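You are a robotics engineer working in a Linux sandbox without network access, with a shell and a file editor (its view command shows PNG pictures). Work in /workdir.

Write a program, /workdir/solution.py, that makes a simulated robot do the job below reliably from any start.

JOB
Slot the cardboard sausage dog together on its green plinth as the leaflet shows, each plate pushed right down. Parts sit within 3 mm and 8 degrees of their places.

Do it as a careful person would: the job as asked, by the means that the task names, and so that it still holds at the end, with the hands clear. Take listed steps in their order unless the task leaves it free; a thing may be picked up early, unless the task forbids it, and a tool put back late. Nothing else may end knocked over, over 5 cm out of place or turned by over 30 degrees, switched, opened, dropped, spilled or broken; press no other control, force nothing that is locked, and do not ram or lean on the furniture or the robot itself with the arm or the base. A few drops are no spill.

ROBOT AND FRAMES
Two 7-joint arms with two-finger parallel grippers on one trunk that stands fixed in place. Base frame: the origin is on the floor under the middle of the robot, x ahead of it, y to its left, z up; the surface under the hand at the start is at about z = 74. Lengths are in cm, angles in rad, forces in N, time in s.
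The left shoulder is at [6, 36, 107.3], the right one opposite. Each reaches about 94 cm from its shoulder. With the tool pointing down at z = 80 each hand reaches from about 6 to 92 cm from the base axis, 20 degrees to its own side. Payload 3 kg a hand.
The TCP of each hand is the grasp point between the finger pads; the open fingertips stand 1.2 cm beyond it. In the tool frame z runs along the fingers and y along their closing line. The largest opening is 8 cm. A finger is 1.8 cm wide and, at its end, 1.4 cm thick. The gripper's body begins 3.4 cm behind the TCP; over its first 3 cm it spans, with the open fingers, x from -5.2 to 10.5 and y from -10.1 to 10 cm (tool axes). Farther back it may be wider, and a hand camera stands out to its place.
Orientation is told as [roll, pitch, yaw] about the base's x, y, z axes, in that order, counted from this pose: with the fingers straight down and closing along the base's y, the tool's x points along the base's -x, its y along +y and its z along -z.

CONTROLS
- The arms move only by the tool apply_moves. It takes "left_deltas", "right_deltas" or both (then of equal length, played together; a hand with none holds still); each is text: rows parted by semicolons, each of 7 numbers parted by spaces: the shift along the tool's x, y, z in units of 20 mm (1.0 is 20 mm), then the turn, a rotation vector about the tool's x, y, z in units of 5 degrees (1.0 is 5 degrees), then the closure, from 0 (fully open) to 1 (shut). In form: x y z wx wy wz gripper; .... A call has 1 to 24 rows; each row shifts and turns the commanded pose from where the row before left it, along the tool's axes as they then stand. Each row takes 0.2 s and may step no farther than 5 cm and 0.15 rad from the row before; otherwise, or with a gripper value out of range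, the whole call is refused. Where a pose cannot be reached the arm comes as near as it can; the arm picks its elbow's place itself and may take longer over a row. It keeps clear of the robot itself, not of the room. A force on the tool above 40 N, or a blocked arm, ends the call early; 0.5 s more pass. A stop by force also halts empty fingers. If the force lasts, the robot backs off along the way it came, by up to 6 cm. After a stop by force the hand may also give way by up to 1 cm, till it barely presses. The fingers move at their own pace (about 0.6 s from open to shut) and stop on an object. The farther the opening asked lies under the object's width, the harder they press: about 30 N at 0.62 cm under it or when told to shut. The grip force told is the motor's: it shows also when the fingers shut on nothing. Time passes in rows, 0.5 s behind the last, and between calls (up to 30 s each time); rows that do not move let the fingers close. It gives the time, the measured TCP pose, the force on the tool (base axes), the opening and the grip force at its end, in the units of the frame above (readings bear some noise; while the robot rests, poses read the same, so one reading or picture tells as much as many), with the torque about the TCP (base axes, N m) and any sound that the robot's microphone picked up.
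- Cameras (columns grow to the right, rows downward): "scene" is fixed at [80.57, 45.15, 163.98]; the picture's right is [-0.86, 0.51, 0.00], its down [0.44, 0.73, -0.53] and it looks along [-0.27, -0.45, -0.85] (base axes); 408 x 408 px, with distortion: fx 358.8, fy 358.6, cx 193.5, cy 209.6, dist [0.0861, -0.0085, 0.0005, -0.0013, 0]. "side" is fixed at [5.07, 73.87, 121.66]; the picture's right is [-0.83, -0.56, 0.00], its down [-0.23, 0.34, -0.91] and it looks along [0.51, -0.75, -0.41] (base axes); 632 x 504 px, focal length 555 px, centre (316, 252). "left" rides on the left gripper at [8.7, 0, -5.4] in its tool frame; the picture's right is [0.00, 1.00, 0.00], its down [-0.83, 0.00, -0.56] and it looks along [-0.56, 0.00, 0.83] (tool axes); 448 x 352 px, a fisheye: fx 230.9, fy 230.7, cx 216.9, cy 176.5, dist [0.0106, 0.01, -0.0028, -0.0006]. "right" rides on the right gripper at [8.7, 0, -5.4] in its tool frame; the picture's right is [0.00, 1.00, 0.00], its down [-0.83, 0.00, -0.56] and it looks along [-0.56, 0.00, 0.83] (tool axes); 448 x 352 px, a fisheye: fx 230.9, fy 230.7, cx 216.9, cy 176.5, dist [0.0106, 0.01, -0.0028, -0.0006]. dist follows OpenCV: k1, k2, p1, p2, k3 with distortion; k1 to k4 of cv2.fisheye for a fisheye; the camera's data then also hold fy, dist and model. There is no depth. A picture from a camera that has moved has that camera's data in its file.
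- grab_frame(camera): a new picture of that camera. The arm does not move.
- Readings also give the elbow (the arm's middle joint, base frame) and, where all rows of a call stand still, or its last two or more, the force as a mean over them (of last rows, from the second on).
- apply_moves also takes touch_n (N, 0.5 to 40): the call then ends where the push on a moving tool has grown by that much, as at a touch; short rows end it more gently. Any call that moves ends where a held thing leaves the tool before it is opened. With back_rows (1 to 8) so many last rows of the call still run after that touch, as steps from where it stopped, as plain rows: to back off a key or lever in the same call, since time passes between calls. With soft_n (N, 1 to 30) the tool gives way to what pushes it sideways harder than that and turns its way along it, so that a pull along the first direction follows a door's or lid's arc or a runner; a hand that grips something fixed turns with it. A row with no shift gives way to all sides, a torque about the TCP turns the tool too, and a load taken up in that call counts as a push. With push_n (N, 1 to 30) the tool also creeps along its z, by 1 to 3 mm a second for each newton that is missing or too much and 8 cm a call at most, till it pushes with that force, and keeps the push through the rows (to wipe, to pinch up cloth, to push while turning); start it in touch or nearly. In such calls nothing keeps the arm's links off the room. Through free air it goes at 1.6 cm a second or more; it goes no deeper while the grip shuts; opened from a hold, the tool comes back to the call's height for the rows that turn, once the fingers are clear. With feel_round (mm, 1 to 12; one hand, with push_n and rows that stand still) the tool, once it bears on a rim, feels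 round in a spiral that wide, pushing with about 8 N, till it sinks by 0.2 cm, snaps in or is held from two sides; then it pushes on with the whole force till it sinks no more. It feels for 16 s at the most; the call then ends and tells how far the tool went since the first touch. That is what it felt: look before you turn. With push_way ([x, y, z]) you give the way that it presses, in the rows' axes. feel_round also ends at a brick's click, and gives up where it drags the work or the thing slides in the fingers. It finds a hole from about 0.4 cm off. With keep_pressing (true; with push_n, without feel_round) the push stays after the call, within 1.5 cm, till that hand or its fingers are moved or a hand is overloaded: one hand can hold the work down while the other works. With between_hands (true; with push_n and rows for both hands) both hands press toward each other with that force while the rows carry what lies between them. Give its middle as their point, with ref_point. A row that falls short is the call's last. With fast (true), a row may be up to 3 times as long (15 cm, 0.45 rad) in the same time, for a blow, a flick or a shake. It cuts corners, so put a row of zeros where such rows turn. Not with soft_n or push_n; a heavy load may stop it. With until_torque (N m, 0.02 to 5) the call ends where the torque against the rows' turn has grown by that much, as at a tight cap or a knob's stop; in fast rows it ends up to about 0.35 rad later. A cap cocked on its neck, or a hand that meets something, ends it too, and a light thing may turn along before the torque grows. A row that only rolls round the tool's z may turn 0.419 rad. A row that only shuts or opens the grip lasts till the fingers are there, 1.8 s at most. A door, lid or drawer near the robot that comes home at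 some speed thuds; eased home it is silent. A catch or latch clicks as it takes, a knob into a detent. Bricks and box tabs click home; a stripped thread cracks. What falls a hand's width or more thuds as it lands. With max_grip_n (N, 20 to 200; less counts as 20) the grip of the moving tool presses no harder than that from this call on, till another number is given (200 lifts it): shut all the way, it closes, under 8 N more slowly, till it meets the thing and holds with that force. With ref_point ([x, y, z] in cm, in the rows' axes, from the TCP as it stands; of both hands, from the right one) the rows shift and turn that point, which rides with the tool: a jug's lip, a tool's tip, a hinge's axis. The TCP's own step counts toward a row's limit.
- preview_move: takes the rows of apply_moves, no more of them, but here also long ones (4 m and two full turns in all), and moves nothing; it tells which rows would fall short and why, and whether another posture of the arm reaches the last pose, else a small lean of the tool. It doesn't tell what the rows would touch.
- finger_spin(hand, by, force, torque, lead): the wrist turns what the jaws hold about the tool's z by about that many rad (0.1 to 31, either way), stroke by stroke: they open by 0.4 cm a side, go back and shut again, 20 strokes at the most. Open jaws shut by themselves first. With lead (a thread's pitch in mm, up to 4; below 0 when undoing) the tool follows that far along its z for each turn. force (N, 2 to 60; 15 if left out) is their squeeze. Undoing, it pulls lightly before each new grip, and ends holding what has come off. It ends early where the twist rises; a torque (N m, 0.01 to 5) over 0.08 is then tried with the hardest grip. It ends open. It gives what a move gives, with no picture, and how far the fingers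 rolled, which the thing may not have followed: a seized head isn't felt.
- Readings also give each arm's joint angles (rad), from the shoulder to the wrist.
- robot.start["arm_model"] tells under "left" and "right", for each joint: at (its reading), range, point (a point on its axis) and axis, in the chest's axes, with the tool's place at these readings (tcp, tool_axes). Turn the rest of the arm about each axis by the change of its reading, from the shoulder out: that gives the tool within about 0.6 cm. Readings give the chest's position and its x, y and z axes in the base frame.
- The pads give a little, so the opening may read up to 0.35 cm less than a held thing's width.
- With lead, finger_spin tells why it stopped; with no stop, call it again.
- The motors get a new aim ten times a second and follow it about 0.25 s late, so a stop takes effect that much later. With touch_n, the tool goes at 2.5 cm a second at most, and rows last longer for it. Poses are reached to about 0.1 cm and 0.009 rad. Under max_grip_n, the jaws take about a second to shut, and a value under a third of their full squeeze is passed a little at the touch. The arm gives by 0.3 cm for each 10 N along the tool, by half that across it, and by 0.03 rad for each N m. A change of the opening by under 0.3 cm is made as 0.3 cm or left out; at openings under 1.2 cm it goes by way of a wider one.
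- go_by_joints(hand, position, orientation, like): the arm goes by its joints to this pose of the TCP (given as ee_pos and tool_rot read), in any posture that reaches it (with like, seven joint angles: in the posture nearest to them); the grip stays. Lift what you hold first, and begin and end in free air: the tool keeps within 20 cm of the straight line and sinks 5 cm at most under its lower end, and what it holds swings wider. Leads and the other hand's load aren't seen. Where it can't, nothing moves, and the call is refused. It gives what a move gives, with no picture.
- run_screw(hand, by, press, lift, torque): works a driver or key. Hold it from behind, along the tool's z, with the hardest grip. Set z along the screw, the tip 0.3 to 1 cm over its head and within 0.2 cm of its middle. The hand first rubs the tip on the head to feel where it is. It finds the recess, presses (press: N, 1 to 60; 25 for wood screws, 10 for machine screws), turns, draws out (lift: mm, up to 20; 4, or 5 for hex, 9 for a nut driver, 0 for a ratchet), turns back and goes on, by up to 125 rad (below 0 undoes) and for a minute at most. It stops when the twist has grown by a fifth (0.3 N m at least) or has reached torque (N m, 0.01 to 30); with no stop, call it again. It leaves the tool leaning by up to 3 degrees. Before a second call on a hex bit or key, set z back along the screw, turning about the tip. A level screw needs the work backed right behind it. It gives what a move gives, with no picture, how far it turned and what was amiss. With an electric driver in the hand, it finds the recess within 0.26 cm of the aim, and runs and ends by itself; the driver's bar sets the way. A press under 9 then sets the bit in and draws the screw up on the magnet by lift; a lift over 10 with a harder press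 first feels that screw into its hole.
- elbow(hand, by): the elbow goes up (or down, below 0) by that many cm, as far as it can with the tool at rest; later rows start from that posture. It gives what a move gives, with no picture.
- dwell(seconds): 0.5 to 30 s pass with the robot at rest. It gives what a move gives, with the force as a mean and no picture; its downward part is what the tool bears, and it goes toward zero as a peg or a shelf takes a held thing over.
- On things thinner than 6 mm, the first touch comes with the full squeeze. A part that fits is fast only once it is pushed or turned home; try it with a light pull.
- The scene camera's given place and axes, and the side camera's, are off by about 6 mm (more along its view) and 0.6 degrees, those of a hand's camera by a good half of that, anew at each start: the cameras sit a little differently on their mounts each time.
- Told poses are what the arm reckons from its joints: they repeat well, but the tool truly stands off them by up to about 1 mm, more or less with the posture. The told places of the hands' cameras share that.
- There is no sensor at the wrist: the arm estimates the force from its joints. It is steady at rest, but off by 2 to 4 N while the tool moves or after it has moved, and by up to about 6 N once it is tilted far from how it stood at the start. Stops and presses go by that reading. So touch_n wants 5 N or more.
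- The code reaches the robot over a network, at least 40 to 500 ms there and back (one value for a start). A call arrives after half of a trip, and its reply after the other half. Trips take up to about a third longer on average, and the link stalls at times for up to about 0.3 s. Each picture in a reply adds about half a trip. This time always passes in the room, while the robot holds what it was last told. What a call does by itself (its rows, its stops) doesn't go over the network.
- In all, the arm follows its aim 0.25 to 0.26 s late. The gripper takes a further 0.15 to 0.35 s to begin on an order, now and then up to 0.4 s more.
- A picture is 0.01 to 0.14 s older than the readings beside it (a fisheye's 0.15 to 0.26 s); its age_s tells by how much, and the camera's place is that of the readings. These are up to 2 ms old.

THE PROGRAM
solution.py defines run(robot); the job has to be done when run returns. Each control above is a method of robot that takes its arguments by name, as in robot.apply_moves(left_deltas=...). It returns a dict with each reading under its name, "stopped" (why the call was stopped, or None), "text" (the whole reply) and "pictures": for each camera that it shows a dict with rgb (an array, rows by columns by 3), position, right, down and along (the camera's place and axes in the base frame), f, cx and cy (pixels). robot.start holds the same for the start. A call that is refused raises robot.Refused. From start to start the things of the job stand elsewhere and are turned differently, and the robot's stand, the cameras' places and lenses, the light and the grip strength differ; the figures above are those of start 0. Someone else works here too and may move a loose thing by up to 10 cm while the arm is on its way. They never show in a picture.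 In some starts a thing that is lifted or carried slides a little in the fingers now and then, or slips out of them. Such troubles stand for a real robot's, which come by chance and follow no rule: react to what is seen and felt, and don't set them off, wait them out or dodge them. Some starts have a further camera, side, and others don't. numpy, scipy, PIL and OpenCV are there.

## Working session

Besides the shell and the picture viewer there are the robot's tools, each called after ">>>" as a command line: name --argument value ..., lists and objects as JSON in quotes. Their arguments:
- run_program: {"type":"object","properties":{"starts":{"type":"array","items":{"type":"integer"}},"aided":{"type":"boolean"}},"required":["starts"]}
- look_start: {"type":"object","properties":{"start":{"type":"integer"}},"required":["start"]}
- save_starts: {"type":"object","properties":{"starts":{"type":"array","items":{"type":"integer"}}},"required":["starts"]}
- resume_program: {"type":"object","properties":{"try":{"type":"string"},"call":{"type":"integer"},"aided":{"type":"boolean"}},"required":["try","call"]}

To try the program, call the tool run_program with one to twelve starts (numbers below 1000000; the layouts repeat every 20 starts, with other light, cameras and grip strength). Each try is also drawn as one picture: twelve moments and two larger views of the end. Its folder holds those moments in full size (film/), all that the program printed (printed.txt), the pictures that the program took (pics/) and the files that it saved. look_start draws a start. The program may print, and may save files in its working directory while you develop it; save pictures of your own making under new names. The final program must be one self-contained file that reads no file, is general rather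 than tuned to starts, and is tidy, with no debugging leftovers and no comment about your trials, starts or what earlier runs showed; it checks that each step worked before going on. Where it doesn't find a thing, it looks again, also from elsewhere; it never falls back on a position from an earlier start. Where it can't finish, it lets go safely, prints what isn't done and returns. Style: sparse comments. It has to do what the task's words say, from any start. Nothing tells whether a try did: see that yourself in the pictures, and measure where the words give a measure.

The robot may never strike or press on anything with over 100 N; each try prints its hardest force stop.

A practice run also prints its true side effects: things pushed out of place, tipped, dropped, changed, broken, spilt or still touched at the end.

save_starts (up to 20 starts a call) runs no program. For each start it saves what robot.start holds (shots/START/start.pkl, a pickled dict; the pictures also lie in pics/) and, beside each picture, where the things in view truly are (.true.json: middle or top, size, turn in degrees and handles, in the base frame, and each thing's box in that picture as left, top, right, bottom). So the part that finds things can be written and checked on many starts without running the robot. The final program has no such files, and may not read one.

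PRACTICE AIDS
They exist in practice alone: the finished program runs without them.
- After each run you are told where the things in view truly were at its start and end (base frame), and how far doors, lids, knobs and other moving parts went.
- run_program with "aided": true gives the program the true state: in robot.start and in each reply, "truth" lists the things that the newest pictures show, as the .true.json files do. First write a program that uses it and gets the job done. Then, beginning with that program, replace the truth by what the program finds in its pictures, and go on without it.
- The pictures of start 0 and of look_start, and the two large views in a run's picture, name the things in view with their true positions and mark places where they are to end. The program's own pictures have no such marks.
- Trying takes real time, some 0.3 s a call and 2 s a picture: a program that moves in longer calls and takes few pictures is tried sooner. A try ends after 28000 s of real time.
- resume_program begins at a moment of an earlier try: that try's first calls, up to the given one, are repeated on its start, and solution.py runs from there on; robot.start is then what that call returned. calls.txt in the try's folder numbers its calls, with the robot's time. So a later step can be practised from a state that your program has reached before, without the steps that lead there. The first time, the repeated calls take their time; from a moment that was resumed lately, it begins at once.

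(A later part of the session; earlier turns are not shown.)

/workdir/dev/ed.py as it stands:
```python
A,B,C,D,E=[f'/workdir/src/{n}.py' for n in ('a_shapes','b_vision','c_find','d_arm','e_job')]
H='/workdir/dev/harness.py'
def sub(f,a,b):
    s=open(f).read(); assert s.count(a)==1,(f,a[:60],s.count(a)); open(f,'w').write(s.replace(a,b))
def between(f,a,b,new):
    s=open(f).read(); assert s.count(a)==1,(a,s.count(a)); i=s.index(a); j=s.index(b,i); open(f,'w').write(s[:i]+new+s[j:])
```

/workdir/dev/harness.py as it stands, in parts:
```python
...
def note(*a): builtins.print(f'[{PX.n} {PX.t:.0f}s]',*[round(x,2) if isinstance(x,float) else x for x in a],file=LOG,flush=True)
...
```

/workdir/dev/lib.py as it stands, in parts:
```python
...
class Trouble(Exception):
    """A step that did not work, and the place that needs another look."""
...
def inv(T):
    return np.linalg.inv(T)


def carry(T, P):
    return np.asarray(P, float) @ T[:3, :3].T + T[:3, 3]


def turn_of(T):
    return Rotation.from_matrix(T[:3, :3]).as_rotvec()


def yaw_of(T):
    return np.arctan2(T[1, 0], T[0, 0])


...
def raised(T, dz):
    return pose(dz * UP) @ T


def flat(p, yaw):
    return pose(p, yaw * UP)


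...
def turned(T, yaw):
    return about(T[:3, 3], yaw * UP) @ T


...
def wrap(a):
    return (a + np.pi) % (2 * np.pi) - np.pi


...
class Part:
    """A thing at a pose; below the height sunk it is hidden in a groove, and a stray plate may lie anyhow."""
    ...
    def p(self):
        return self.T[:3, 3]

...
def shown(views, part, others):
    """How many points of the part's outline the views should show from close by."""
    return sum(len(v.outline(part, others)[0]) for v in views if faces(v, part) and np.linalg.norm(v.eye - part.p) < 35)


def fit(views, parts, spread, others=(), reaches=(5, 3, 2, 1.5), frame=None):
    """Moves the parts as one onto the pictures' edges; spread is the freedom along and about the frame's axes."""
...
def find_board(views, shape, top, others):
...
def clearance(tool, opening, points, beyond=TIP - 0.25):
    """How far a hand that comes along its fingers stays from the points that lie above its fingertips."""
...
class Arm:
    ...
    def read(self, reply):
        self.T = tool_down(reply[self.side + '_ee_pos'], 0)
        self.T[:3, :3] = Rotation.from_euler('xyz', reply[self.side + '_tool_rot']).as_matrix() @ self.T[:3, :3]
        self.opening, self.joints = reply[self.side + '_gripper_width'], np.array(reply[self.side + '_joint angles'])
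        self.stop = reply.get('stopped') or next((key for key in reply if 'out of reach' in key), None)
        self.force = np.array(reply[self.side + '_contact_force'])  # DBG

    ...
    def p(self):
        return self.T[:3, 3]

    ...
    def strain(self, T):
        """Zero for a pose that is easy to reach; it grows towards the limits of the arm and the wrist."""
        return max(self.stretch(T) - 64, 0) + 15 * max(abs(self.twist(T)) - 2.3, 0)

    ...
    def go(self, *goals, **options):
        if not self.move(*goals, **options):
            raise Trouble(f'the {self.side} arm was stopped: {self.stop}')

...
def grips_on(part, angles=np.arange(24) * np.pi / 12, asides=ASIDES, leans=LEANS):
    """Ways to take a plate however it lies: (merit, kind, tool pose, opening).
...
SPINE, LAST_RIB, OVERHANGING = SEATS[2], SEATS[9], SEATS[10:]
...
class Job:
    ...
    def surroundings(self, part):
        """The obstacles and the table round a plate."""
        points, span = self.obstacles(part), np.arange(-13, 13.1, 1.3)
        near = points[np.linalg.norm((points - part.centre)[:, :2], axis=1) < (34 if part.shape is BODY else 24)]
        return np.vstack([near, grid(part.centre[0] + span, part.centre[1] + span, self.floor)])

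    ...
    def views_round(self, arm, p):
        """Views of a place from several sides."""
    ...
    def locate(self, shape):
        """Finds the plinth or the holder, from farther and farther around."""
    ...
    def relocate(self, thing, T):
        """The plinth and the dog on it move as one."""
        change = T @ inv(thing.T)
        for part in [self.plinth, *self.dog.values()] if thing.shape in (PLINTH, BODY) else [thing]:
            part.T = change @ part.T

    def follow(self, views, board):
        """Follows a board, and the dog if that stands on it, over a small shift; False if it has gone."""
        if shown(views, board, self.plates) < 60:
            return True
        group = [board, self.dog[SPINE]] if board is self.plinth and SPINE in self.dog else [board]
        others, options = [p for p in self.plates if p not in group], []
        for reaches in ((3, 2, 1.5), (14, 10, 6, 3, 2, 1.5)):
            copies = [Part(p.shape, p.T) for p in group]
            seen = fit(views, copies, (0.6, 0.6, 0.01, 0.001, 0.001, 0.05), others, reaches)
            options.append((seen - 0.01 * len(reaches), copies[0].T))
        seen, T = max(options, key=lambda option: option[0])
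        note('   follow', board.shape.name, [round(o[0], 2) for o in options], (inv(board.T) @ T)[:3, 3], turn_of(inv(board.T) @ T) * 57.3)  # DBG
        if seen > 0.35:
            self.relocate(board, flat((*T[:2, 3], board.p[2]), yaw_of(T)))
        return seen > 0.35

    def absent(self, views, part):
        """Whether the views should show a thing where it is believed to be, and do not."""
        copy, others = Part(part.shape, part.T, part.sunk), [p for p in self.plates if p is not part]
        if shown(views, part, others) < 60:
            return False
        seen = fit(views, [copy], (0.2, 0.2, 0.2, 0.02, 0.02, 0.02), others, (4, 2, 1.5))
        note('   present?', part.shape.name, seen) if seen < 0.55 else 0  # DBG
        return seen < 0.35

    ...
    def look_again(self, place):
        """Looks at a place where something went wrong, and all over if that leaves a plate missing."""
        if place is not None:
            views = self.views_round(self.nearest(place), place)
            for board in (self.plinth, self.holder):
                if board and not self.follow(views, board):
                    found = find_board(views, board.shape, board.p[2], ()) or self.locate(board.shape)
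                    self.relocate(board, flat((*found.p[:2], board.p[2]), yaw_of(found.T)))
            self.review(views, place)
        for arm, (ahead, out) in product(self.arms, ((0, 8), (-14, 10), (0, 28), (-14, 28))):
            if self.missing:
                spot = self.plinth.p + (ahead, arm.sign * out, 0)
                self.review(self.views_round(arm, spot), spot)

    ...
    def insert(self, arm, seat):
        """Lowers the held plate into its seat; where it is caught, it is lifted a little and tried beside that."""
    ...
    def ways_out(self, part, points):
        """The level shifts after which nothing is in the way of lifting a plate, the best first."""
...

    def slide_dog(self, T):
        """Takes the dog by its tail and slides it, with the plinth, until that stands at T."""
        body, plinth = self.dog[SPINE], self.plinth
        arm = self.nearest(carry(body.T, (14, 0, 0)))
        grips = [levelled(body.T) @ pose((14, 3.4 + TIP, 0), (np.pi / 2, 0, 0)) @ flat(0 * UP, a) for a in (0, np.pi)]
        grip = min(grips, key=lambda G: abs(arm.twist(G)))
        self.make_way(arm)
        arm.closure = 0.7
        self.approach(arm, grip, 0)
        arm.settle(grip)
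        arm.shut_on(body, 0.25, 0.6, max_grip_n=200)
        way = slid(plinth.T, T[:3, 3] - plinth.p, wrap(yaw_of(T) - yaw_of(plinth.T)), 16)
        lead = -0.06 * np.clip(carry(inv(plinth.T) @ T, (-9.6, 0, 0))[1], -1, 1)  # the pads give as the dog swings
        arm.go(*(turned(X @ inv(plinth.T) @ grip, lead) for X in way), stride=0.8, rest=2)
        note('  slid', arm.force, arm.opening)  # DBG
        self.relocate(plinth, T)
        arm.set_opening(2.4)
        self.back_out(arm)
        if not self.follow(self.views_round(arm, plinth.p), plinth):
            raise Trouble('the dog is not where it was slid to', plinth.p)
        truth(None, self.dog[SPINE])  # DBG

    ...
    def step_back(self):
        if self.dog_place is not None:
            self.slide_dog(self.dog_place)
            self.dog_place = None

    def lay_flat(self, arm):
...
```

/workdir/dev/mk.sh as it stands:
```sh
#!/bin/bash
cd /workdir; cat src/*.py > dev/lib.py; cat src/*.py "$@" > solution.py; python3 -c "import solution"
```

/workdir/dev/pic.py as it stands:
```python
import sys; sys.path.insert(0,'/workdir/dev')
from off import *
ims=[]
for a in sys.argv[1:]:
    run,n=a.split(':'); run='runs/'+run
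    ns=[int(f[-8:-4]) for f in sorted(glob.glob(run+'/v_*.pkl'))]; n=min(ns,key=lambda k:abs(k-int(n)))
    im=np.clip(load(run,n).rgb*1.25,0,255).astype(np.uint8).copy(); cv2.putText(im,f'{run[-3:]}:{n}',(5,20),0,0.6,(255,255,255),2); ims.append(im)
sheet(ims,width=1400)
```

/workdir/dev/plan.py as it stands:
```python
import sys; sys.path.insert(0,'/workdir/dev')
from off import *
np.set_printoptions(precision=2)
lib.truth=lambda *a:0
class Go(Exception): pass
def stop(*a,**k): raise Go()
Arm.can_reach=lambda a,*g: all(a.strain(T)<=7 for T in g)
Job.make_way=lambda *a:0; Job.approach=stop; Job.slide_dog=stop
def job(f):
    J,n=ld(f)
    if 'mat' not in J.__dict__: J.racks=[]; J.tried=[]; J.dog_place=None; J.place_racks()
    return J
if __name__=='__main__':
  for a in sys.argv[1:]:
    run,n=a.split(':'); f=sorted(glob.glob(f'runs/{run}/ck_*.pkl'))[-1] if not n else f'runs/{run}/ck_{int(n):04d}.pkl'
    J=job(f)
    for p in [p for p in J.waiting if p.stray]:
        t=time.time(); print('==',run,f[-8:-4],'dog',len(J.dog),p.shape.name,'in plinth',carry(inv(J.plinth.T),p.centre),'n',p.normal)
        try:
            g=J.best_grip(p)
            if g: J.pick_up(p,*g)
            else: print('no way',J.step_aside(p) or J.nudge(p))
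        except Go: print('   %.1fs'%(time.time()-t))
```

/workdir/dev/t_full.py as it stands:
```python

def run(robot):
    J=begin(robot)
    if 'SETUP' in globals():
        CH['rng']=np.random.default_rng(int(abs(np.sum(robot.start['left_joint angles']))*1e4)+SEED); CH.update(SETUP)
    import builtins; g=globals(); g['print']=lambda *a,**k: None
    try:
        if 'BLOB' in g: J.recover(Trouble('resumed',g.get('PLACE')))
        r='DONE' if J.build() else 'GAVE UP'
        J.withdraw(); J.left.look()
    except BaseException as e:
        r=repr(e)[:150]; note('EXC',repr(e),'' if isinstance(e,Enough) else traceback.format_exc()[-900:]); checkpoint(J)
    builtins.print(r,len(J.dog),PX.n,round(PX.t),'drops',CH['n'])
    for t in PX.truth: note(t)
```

```bash
cd /workdir; grep -c "passed its limit\|STOP" runs/026_start113/log.txt runs/030_start113/log.txt; PYTHONPATH=dev python3 - <<'E'
from ed import *
sub(E,"    def slide_dog(self, T):\n        \"\"\"Takes the dog by its tail and slides it, with the plinth, until that stands at T.\"\"\"",
"    def slide_dog(self, T, lag=0.06):\n        \"\"\"Slides the dog by its tail to put the plinth at T; the pads give, so it lags behind the hand's turn.\"\"\"")
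sub(E,"""        lead = -0.06 * np.clip(carry(inv(plinth.T) @ T, (-9.6, 0, 0))[1], -1, 1)  # the pads give as the dog swings
        arm.go(*(turned(X @ inv(plinth.T) @ grip, lead) for X in way), stride=0.8, rest=2)
""","""        lead = -lag * np.clip(carry(inv(plinth.T) @ T, (-9.6, 0, 0))[1], -1, 1)
        arm.go(*(raised(turned(X @ inv(plinth.T) @ grip, lead), 0.12) for X in way), stride=0.8, rest=2)
""")
sub(E,"""        if not self.follow(self.views_round(arm, plinth.p), plinth):
            raise Trouble('the dog is not where it was slid to', plinth.p)
""","""        self.follow(self.views_round(arm, plinth.p), plinth)
""")
sub(E,"""        if self.dog_place is not None:
            self.slide_dog(self.dog_place)
            self.dog_place = None
""","""        for lag in (0.06, 0.12, 0.18):
            if self.dog_place is not None:
                self.slide_dog(self.dog_place, lag)
                if abs(wrap(yaw_of(self.dog_place) - yaw_of(self.plinth.T))) < 0.045:
                    break
        self.dog_place = None
""")
sub(E,"""                if board and not self.follow(views, board):
                    found = find_board(views, board.shape, board.p[2], ()) or self.locate(board.shape)
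                    self.relocate(board, flat((*found.p[:2], board.p[2]), yaw_of(found.T)))
""","""                if board and shown(views, board, self.plates) > 60:
                    self.follow(views, board)
""")
between(E,"    def follow(self","    def absent(self",'''    def follow(self, views, board):
        """Follows a board, and the dog if that stands on it, to where it is now."""
        group = [board, self.dog[SPINE]] if board is self.plinth and SPINE in self.dog else [board]
        others = [p for p in self.plates if p not in group]

        def fitted(T, reaches):
            copies = [Part(p.shape, T @ inv(board.T) @ p.T) for p in group]
            seen = fit(views, copies, (0.6, 0.6, 0.01, 0.001, 0.001, 0.05), others, reaches)
            return seen - 0.01 * len(reaches), copies[0].T

        options = [fitted(board.T, (3, 2, 1.5)), fitted(board.T, (14, 10, 6, 3, 2, 1.5))]
        if max(seen for seen, _ in options) < 0.55 and (found := find_board(views, board.shape, board.p[2], ())):
            options.append(fitted(flat((*found.p[:2], board.p[2]), yaw_of(found.T)), (5, 3, 2, 1.5)))
        seen, T = max(options, key=lambda option: option[0])
        note('   follow', board.shape.name, [round(o[0], 2) for o in options], (inv(board.T) @ T)[:3, 3], turn_of(inv(board.T) @ T) * 57.3)  # DBG
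        T = T if seen > 0.35 else self.locate(board.shape).T
        self.relocate(board, flat((*T[:2, 3], board.p[2]), yaw_of(T)))

''')
sub(D,"next((key for key in reply if 'out of reach' in key), None)","next((f'{key}: {reply[key]}' for key in reply if 'of reach' in key), None)")
E
dev/mk.sh; cat > /tmp/t.py <<'E'
import sys; sys.path.insert(0,'/workdir/dev')
from plan import *
for f in ('runs/026_start109/ck_0571.pkl','runs/031_start109/ck_0613.pkl'):
  J=job(f); p=[p for p in J.waiting if p.stray][0]; P=J.surroundings(p); B=inv(J.plinth.T)
  print('plate',carry(B,p.centre),(B@p.T)[:3,0],'ways',[B[:2,:2]@s[:2] for s in J.ways_out(p,P)][:5])
  o=sorted(((clearance(t,w,P),m,k,t,w) for m,k,t,w in grips_on(p)),key=lambda r:-r[0])
  for c,m,k,t,w in o[:8:2]:
    d=[clearance(t,w,P[i:i+1]) for i in range(len(P))]; i=np.argmin(d)
    print(round(c,2),round(m,2),k,(B@t)[:3,3],(B@t)[:3,2],round(w,1),'hit',carry(B,P[i]),carry(inv(t),P[i]),[round(float(a.strain(t)),1) for a in J.arms])
E
python3 /tmp/t.py; python3 dev/pic.py 031_start109:586 031_start109:588 031_start109:590
```

```text
runs/026_start113/log.txt:0
runs/030_start113/log.txt:0
plate [-11.43  -3.05   2.58] [0.48 0.87 0.01] ways [array([-2.74, -4.18]), array([-0.28, -4.99]), array([-4.46, -2.25]), array([0., 0.]), array([-0.82, -1.25])]
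0.72 -1.03 faces [-13.1   -6.08   5.09] [ 0.33  0.6  -0.73] 2.0 hit [-21.54  -0.4    9.59] [  3.72 -10.13  -2.68] [6.1, 8.0]
0.51 -0.89 faces [-13.1   -6.08   4.19] [ 0.33  0.6  -0.73] 2.0 hit [-21.83  -0.4    8.98] [  3.81 -10.38  -2.99] [6.1, 8.1]
0.46 -0.94 faces [-12.81  -5.55   5.29] [ 0.33  0.6  -0.73] 2.0 hit [-21.54  -0.4    9.59] [  3.14 -10.13  -2.94] [6.0, 8.0]
0.16 -0.8 faces [-12.81  -5.55   4.39] [ 0.33  0.6  -0.73] 2.0 hit [-21.73  -0.4    9.  ] [  3.28 -10.3   -3.24] [6.0, 8.2]Traceback (most recent call last):
  File "/tmp/t.py", line 4, in <module>
    J=job(f); p=[p for p in J.waiting if p.stray][0]; P=J.surroundings(p); B=inv(J.plinth.T)
  File "/workdir/dev/plan.py", line 10, in job
    J,n=ld(f)
        ~~^^^
  File "/workdir/dev/off.py", line 13, in ld
    def ld(p): return Up(open(p,'rb')).load()
                      ~~~~~~~~~~~~~~~~~~~~~^^
  File "/workdir/dev/off.py", line 11, in persistent_load
    def persistent_load(s,n): return None if n=='robot' else {} if n=='reply' else SEATS[int(n[4:])] if n[:4]=='seat' else SHAPES[n]
                                                                                                                           ~~~~~~^^^
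KeyError: 'rack'
```

View /tmp/a.png

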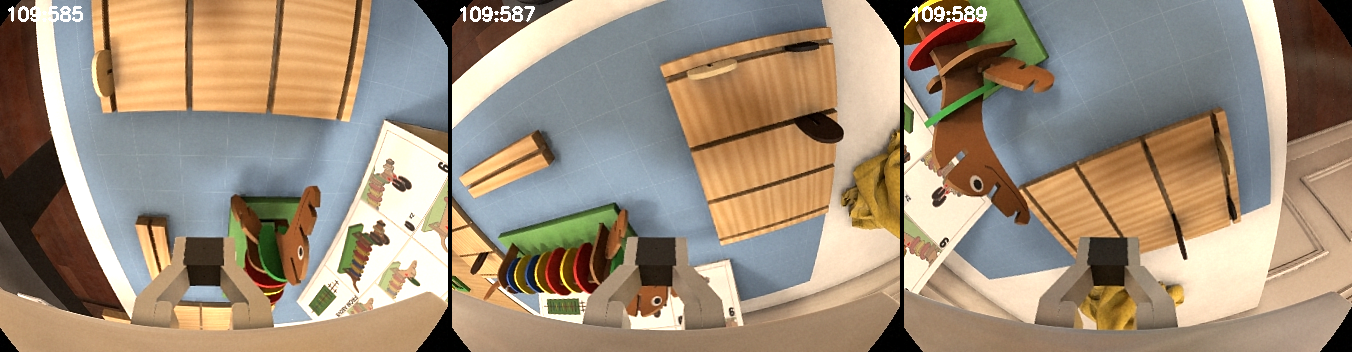

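```bash
cd /workdir && wc -l src/*.py && grep -n "SHAPES" dev/*.py && cat dev/mk.sh dev/res.sh dev/clean.sh
```

```text
  298 src/a_shapes.py
  192 src/b_vision.py
  215 src/c_find.py
  154 src/d_arm.py
 1064 src/e_job.py
 1923 total
dev/harness.py:4:SHAPES={s.name:s for s in (*KIT,PLINTH,HOLDER)}
dev/harness.py:29:    def persistent_load(s,n): return PX if n=='robot' else SEATS[int(n[4:])] if n[:4]=='seat' else SHAPES[n]
dev/off.py:8:SHAPES={s.name:s for s in (*KIT,PLINTH,HOLDER)}
dev/off.py:11:    def persistent_load(s,n): return None if n=='robot' else {} if n=='reply' else SEATS[int(n[4:])] if n[:4]=='seat' else SHAPES[n]
#!/bin/bash
cd /workdir; cat src/*.py > dev/lib.py; cat src/*.py "$@" > solution.py; python3 -c "import solution"
#!/bin/bash
# res.sh RUN_startK call 'extra python'
cd /workdir; printf -v n %04d $2; echo "BLOB='$(base64 -w0 runs/$1/ck_$n.pkl)'" > /tmp/blob.py; echo "$3" >> /tmp/blob.py; dev/mk.sh dev/harness.py /tmp/blob.py dev/t_full.py
#!/bin/bash
cd /workdir; cat src/*.py | grep -v '# DBG' > solution.py; python3 -c "import solution"; python3 -m pyflakes solution.py 2>/dev/null; awk 'length>120{print FILENAME": "FNR" long"}' solution.py; grep -n "note(\|truth\|checkpoint" solution.py; wc -l solution.py
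```

```bash
cd /workdir && cat src/a_shapes.py src/d_arm.py
```

```text
"""Slots the cardboard sausage dog together on its plinth. Lengths in cm, angles in rad."""
from contextlib import suppress
from itertools import combinations, product

import cv2
import numpy as np
from scipy.ndimage import gaussian_filter1d
from scipy.optimize import least_squares
from scipy.spatial import cKDTree
from scipy.spatial.transform import Rotation

UP = np.array([0.0, 0.0, 1.0])
THICK = 0.4
SLOT = 0.46
TIP = 1.25


class Trouble(Exception):
    """A step that did not work, and the place that needs another look."""

    def __init__(self, message, place=None):
        super().__init__(message)
        self.place = place


# ---------------------------------------------------------------- poses

def pose(p=(0, 0, 0), turn=(0, 0, 0)):
    T = np.eye(4)
    T[:3, :3] = Rotation.from_rotvec(turn).as_matrix()
    T[:3, 3] = p
    return T


def inv(T):
    return np.linalg.inv(T)


def carry(T, P):
    return np.asarray(P, float) @ T[:3, :3].T + T[:3, 3]


def turn_of(T):
    return Rotation.from_matrix(T[:3, :3]).as_rotvec()


def yaw_of(T):
    return np.arctan2(T[1, 0], T[0, 0])


def heading(tool):
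    """A tool's turn about the vertical, however far it leans."""
    _, _, z, w = Rotation.from_matrix(tool[:3, :3] * (-1, 1, -1)).as_quat()
    return 2 * np.arctan2(z, w)


def raised(T, dz):
    return pose(dz * UP) @ T


def flat(p, yaw):
    return pose(p, yaw * UP)


def upright(p, yaw):
    """A standing plate: x along its width, y up, z through it, origin in the middle of its foot."""
    return flat(p, yaw) @ pose(turn=(np.pi / 2, 0, 0))


def tool_down(p, yaw):
    return flat(p, yaw) @ np.diag([-1.0, 1.0, -1.0, 1.0])


def levelled(T):
    return upright(T[:3, 3], yaw_of(T))


def shifted(T, d):
    return pose(d) @ T


def about(p, turn):
    return pose(p, turn) @ pose(-np.asarray(p, float))


def turn_onto(a, b):
    """The shortest turn that brings the direction a onto b."""
    axis = np.cross(a, b)
    size = np.linalg.norm(axis) + 1e-9
    return axis / size * np.arctan2(size, a @ b)


def turned(T, yaw):
    return about(T[:3, 3], yaw * UP) @ T


def slid(T, shift, yaw, steps=10):
    """The poses on the way as something slides over the table and turns."""
    return [turned(shifted(T, k * np.asarray(shift)), k * yaw) for k in np.arange(1, steps + 1) / steps]


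def grid(xs, ys, z=0.0):
    return np.array([(x, y, z) for x in xs for y in ys], float)


def wrap(a):
    return (a + np.pi) % (2 * np.pi) - np.pi


# ---------------------------------------------------------------- the kit

# log(R/G), log(B/G) and log brightness against the blue mat, and their spreads
COLOURS = {
    'plinth': ((-0.15, -0.67, -0.2), (0.13, 0.22, 0.7)),
    'wood': ((0.37, -0.47, 0.2), (0.13, 0.22, 0.6)),
    'brown': ((0.66, -0.8, -0.7), (0.14, 0.25, 0.55)),
    'red': ((1.35, -0.42, -0.85), (0.3, 0.25, 0.6)),
    'yellow': ((0.4, -1.75, -0.45), (0.16, 0.5, 0.6)),
    'blue': ((-0.25, 0.38, -0.7), (0.16, 0.15, 0.5)),
    'green': ((-0.42, -0.85, -0.9), (0.18, 0.28, 0.55)),
    'dark': ((0.45, -0.42, -1.4), (0.13, 0.2, 0.42)),
    'black': ((0.26, -0.25, -1.65), (0.11, 0.18, 0.45)),
    'cream': ((0.31, -0.45, -0.2), (0.09, 0.14, 0.5)),
}


class Plate:
    """A plate's shape: a clockwise outline and slots given as (x, y of the end, y of the mouth)."""
    RES = 0.02

    def __init__(self, name, colour, outline, slots):
        self.name, self.colour, self.slots = name, colour, slots
        self.outline = outline = np.array(outline, float)
        self.low = outline.min(0) - 0.1
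        self.height = outline[:, 1].max()
        size = ((outline.max(0) + 0.1 - self.low) / self.RES).astype(int)
        self.mask = np.zeros(size[::-1], np.uint8)
        cv2.fillPoly(self.mask, [self.cell(outline)], 1)
        for x, end, mouth in slots:
            far = mouth + 3 * np.sign(mouth - end)
            a, b = self.cell([(x - SLOT / 2, end), (x + SLOT / 2, far)]).tolist()
            cv2.rectangle(self.mask, a, b, 0, -1)
        ring = np.vstack([outline, outline[:1]])
        arc = np.r_[0, np.cumsum(np.linalg.norm(np.diff(ring, axis=0), axis=1))]
        at = np.arange(0, arc[-1], 0.15)
        self.rim = np.c_[np.interp(at, arc, ring[:, 0]), np.interp(at, arc, ring[:, 1])]
        along = np.roll(self.rim, -1, 0) - np.roll(self.rim, 1, 0)
        self.rim_normal = np.c_[-along[:, 1], along[:, 0]] / np.linalg.norm(along, axis=1)[:, None]
        self.plain = np.ones(len(at), bool)
        points, normals = [], []
        for x, end, mouth in slots:
            way = np.sign(mouth - end)
            self.plain &= (abs(self.rim[:, 0] - x) > 0.42) | ((self.rim[:, 1] - end) * way < 0)
            for y in np.arange(0.25, abs(mouth - end) - 0.4, 0.15):
                points += [(x + side * SLOT / 2, end + way * y) for side in (1, -1)]
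                normals += [(-1, 0), (1, 0)]
            points += [(x - 0.04, end), (x + 0.04, end)]
            normals += [(0, way)] * 2
        self.points = np.vstack([self.rim[self.plain], points])
        self.normals = np.vstack([self.rim_normal[self.plain], normals])
        face = grid(*(np.arange(a, b, 0.2) for a, b in zip(outline.min(0), outline.max(0))))
        self.face = face[self.covers(face[:, :2])]
        self.hull = self.ring(0)[::3]
        skin = np.vstack([self.ring(0.1)[::4], self.face[::23]])
        self.skin = np.vstack([skin + side * THICK * UP for side in (1, -1)])
        self.centre = np.r_[(outline.min(0) + outline.max(0)) / 2, 0]

    def ring(self, margin):
        return np.pad(self.rim + margin * self.rim_normal, ((0, 0), (0, 1)))

    def cell(self, P):
        return np.round((np.asarray(P) - self.low) / self.RES).astype(np.int32)

    def covers(self, P):
        c = np.clip(self.cell(P), 0, np.array(self.mask.shape[::-1]) - 1)
        return self.mask[c[..., 1], c[..., 0]] > 0

    def hides(self, P, eye):
        """Which points lie behind the plate, seen from eye; all in the plate's frame."""
        d = eye - P
        span = np.linalg.norm(d, axis=1)
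        dz = np.where(abs(d[:, 2]) < 1e-6, 1e-6, d[:, 2])
        a, b = (-0.45 * THICK - P[:, 2]) / dz, (0.45 * THICK - P[:, 2]) / dz
        near, far = np.maximum(np.minimum(a, b), 0.1 / span), np.minimum(np.maximum(a, b), 1)
        t = np.clip(near[:, None] + (far - near)[:, None] * np.linspace(0, 1, 12), 0, 1)
        return (far > near) & self.covers(P[:, None, :2] + t[..., None] * d[:, None, :2]).any(1)

    def edges(self, eye):
        """Points, tangents and outward directions of the silhouette seen from eye."""
        rim_seen = np.sum(self.normals * (eye[:2] - self.points), 1) > 0
        out = []
        for side in (1, -1):
            k = rim_seen != (side * eye[2] > THICK / 2)
            if self.colour == 'cream' and abs(eye[2]) > 3:  # only its shaded face stands out from the wood
                k = np.full(len(k), side * eye[2] > 0)
            P, N, one = self.points[k], self.normals[k], np.ones(k.sum())
            out.append((np.c_[P, side * THICK / 2 * one], np.c_[-N[:, 1], N[:, 0], 0 * one], np.c_[N, side * one]))
        facing = np.sum(self.rim_normal * (eye[:2] - self.rim), 1) > 0
        k = (facing != np.roll(facing, 1)) & self.plain
        one = np.ones(k.sum())
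        for z in (-0.09, -0.03, 0.03, 0.09):
            out.append((np.c_[self.rim[k], z * one], np.outer(one, UP), np.c_[self.rim_normal[k], 0 * one]))
        return [np.vstack(x) for x in zip(*out)]


class Board:
    """A block with grooves (x, half length, half width): x along its length, z up, origin in the middle of its top."""

    def __init__(self, name, colour, size, grooves):
        self.name, self.colour, self.size = name, colour, np.array(size)
        rows = []
        for cx, hx, hy, step, out in ((0, *self.size[:2] / 2, 0.4, 1), *((*g, 0.15, -1) for g in grooves)):
            for s in (1, -1):
                xs, ys = (np.arange(0.3 - h, h - 0.29, step) if h > 1 else (-0.1, -0.03, 0.03, 0.1) for h in (hx, hy))
                rows += [(cx + x, s * hy, 0, 1, 0, 0, 0, s * out, 0, out) for x in xs]
                if out > 0 or 2 * hx < size[0]:
                    rows += [(cx + s * hx, y, 0, 0, 1, 0, s * out, 0, 0, out) for y in ys]
        self.rows = np.array(rows, float)
        self.hull = np.vstack([grid(*(np.linspace(-a / 2, a / 2, int(a) + 2) for a in size[:2])), self.rows[:, :3]])
        self.skin = self.hull

    def hides(self, P, eye):
        return np.zeros(len(P), bool)

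    def edges(self, eye):
        r = self.rows
        r = r[(r[:, 9] < 0) | (np.sum(r[:, 6:9] * (eye - r[:, :3]), 1) < -0.3)]
        return r[:, :3], r[:, 3:6], r[:, 6:9]


def oval(name, colour, width, height, depth, slots=()):
    a = np.linspace(2 * np.pi, 0, 180, endpoint=False)
    x, y = (np.sign(c) * abs(c) ** 0.8 for c in (np.cos(a), np.sin(a)))
    return Plate(name, colour, np.c_[width / 2 * x, height / 2 * (1 + y)], [(0, depth, 0), *slots])


def mirrored(half):
    return [(-x, y) for x, y in half] + half[::-1]


PLINTH = Board('plinth', 'plinth', (24.83, 8.88, 1.4), [(9.6, 0.285, 2.85), (-9.6, 0.285, 2.85)])
HOLDER = Board('holder', 'wood', (17.1, 3.9, 1.75), [(0, 8.55, 0.29)])
RACK = Board('rack', 'wood', (25.3, 17.3, 1.4), [])
LEG = Plate('leg plate', 'brown', mirrored([
    (0.62, 3.0), (0.88, 2.4), (1.07, 1.5), (1.1, 0), (2.8, 0), (2.8, 5.8), (2.75, 6.65), (2.52, 7.5),
    (1.98, 8.18), (1.28, 8.6), (0.48, 8.78)]), [(0, 5.8, 8.8)])
BODY = Plate('body plate', 'brown', [
    (-21.73, 6.18), (-21.53, 6.68), (-21.07, 6.9), (-20.46, 7.02), (-19.14, 7.18), (-18.32, 7.31),
    (-17.66, 7.62), (-17.3, 8.15), (-16.45, 8.8), (-15.54, 9.13), (-14.88, 9.17), (-14.14, 9.0), (-13.25, 8.41),
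    (-12.67, 7.58), (-12.02, 6.49), (-11.14, 5.38), (-10.4, 4.85), (-9.56, 4.34), (-8.36, 4.18), (9.35, 4.18),
    (10.85, 4.04), (11.85, 3.89), (12.67, 4.2), (13.47, 4.83), (14.22, 6.17), (14.9, 7.06), (15.38, 7.4),
    (15.4, 6.61), (14.99, 5.0), (14.4, 3.79), (13.56, 3.19), (12.41, 2.57), (11.75, 1.53), (10.88, 0.39),
    (10.16, 0), (-10.46, 0), (-11.34, 0.55), (-12.14, 1.34), (-13.12, 2.66), (-14.12, 3.67), (-15.13, 4.24),
    (-17.16, 4.62), (-19.17, 4.82), (-20.69, 5.0), (-21.35, 5.45)],
    [(-20.43, 6.12, 7.0), (-18.03, 6.02, 7.35), (-14.81, 6.54, 9.15), (-12.0, 3.93, 6.1), (-9.6, 2.0, 0),
     (9.6, 2.0, 0), *((2.4 * k, 2.2, 4.2) for k in range(-3, 4))])
RED = oval('red rib', 'red', 5.8, 6.4, 3.25)
YELLOW = oval('yellow rib', 'yellow', 5.4, 5.8, 2.95)
BLUE = oval('blue rib', 'blue', 5.0, 5.4, 2.75)
COLLAR = oval('collar', 'green', 4.4, 6.8, 3.37)
HEAD = oval('head plate', 'brown', 6.2, 5.4, 2.17, [(-2, 3.2, 4.8), (2, 3.2, 4.8)])
MUZZLE = oval('muzzle plate', 'cream', 4.2, 4.0, 1.95)
NOSE = oval('nose plate', 'black', 3.0, 3.0, 1.25)
EAR = oval('ear plate', 'dark', 3.6, 6.4, 3.45)
KIT = {LEG: 2, BODY: 1, RED: 2, YELLOW: 3, BLUE: 2, COLLAR: 1, HEAD: 1, NOSE: 1, EAR: 2, MUZZLE: 1}


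class Part:
    """A thing at a pose; below the height sunk it is hidden in a groove, and a stray plate may lie anyhow."""

    def __init__(self, shape, T, sunk=0.0, stray=False):
        self.shape, self.T, self.sunk, self.stray = shape, T, sunk, stray
        self.held = None

    @property
    def p(self):
        return self.T[:3, 3]

    @property
    def centre(self):
        return carry(self.T, self.shape.centre)

    @property
    def hull(self):
        return carry(self.T, self.shape.hull)

    @property
    def skin(self):
        """Points that a passing hand has to stay clear of."""
        return carry(self.T, self.shape.skin)

    @property
    def normal(self):
        return self.T[:3, 2] * (1 if self.T[2, 2] > 0 else -1)

    def laid(self):
        """The plate's pose once it has turned level about its centre."""
        return about(self.centre, turn_onto(self.normal, UP)) @ self.T


# ---------------------------------------------------------------- moving

def clearance(tool, opening, points, beyond=TIP - 0.25):
    """How far a hand that comes along its fingers stays from the points that lie above its fingertips."""
    q, w = carry(inv(tool), points), opening / 2
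    q = q[q[:, 2] < beyond]
    q[:, 1] = abs(q[:, 1])
    boxes = (((-0.9, w, -4), (0.9, w + 1.5, TIP)), ((-1.1, w, -4), (1.1, w + 2.4, -0.4)),
             ((-3.3, -1, -25), (3.3, 10.2, -3.4)), ((0, -1, -25), (10.5, 2, -3.4)),
             ((-5.3, -1, -25), (0, 1.6, -4.3)), ((-5.5, -1, -25), (5.5, 5.5, -9)))
    return min(np.maximum(low - q, q - high).max(1).min(initial=9) for low, high in boxes)


class Arm:
    REACH = 69.5

    def __init__(self, robot, side):
        self.robot, self.side = robot, side
        self.sign = 1 if side == 'left' else -1
        self.read(robot.start)
        self.camera = Camera(robot.start['pictures'][side], self.T)
        self.aim = self.T
        self.closure = float(np.clip(1 - self.opening / 8, 0, 1))
        self.shoulder = np.array(robot.start['arm_model'][side]['point'][0]) + robot.start['chest position']
        self.posture = self.joints
        self.load = None

    def read(self, reply):
        self.T = tool_down(reply[self.side + '_ee_pos'], 0)
        self.T[:3, :3] = Rotation.from_euler('xyz', reply[self.side + '_tool_rot']).as_matrix() @ self.T[:3, :3]
        self.opening, self.joints = reply[self.side + '_gripper_width'], np.array(reply[self.side + '_joint angles'])
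        self.stop = reply.get('stopped') or next((f'{key}: {reply[key]}' for key in reply if 'of reach' in key), None)
        self.force = np.array(reply[self.side + '_contact_force'])  # DBG

    @property
    def p(self):
        return self.T[:3, 3]

    def stretch(self, T):
        """How far the wrist would be from the shoulder; the arm is straight at 72."""
        d = carry(inv(T), self.shoulder) + 20.7 * UP
        return np.hypot(d[2], np.hypot(d[0], d[1]) - 8.8)

    def neutral(self, T):
        """The heading at which the wrist is in the middle of its range."""
        x, y, _ = carry(T, -20.7 * UP) - self.shoulder
        return np.arctan2(y, x) - 0.785 * self.sign

    def twist(self, T):
        return wrap(heading(T) - self.neutral(T))

    def strain(self, T):
        """Zero for a pose that is easy to reach; it grows towards the limits of the arm and the wrist."""
        return max(self.stretch(T) - 64, 0) + 15 * max(abs(self.twist(T)) - 2.3, 0)

    def within_reach(self, T, stretch=67):
        """The pose, drawn in towards the shoulder and turned as far as need be."""
        way = (self.shoulder - T[:3, 3]) * (1, 1, 0)
        while self.stretch(T) > stretch:
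            T = shifted(T, way / np.linalg.norm(way))
        return turned(T, np.clip(self.twist(T), -2.5, 2.5) - self.twist(T))

    def steps(self, goals, stride):
        """Poses from the present aim through the goals; the wrist turns the way that its joint allows."""
        T, out = self.aim, []
        for goal in goals:
            a, b = (self.neutral(X) + self.twist(X) for X in (T, goal))
            lean = turn_of(inv(T) @ pose(turn=(a - b) * UP) @ goal)
            shift = goal[:3, 3] - T[:3, 3]
            n = int(max(np.linalg.norm(shift) / stride, (abs(b - a) + np.linalg.norm(lean)) / 0.14)) + 1
            for k in np.arange(1, n + 1) / n:
                X = pose(turn=k * (b - a) * UP) @ T @ pose(turn=k * lean)
                X[:3, 3] = T[:3, 3] + k * shift
                out.append(X)
            T = goal
        return out

    def rows(self, path):
        steps = (inv(a) @ b for a, b in zip([self.aim, *path], path))
        rows = ((*d[:3, 3] / 2, *np.degrees(turn_of(d)) / 5, self.closure) for d in steps)
        return {self.side + '_deltas': '; '.join(' '.join(f'{v:.5f}' for v in row) for row in rows)}

    def can_reach(self, *goals):
        if any(self.strain(T) > 7 for T in goals):
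            return False
        path = self.steps(goals, 6)
        reply = self.robot.preview_move(**self.rows(path[::-(len(path) // 24 + 1)][::-1]))
        note('   preview', reply['text'][:130]) if 'short' in reply['text'] else 0  # DBG
        return not any('fall short' in key for key in reply)

    def move(self, *goals, stride=4.0, rest=0, **options):
        """Goes through the goals; tells whether it got there without a stop."""
        path = self.steps(goals, stride)
        path += [path[-1] if path else self.aim] * rest
        for i in range(0, len(path), 24):
            self.read(self.robot.apply_moves(**self.rows(path[i:i + 24]), **options))
            self.aim = path[i:i + 24][-1]
            if self.stop:
                self.aim = self.T
            if self.load and (self.opening < 0.2 or 'left the tool' in str(self.stop)):
                part, self.load = self.load, None
                raise Trouble(f'the {part.shape.name} slipped out of the fingers', self.p)
            if self.stop:
                return False
        return True

    def go(self, *goals, **options):
        if not self.move(*goals, **options):
            raise Trouble(f'the {self.side} arm was stopped: {self.stop}')

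    def unwind(self):
        """Takes the posture of the start again if the shoulder's joints have wound up; this needs free air."""
        if abs(self.joints - self.posture)[[0, 2]].max() > 1.8:
            note('unwind', self.side, self.joints)  # DBG
            with suppress(self.robot.Refused):
                self.read(self.robot.go_by_joints(hand=self.side, position=self.p.tolist(), like=self.posture.tolist(),
                                                  orientation=[0.0, 0.0, float(wrap(heading(self.T)))]))
                self.aim = self.T
            note('unwound', self.joints, self.stop, self.p)  # DBG

    def settle(self, goal, point=(0, 0, 0)):
        """Brings a point of the tool to where the goal has it, against the play in the joints."""
        for _ in range(4):
            error = carry(goal, point) - carry(self.T, point)
            twist = turn_of(inv(self.T) @ goal)
            if np.linalg.norm(error[:2]) < 0.045 and abs(error[2]) < 0.12 and np.linalg.norm(twist) < 0.008:
                break
            twist *= 0.6 * (np.linalg.norm(twist) > 0.006)
            self.go(shifted(self.aim @ about(point, twist), 0.6 * error))
        self.aim = goal
        self.settled = (_, error, turn_of(inv(self.T) @ goal))  # DBG

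    def set_opening(self, width, **options):
        self.closure = 1 - width / 8
        if width:
            self.load = None
        self.move(rest=2, **options)

    def shut_on(self, part, low, high, **options):
        """Shuts the fingers; they have to stop at an opening between low and high."""
        before = self.opening
        self.set_opening(0, **options)
        if not low < self.opening < high:
            self.set_opening(before)
            self.go(self.aim @ pose(-3 * UP))
            raise Trouble(f'the fingers missed the {part.shape.name}', part.p)

    def look(self):
        picture = self.robot.grab_frame(camera=self.side)['pictures'][self.side]
        if self.load:
            self.load.T = self.T @ self.load.held
        return View(picture, self.camera, self.T, self.opening)
```

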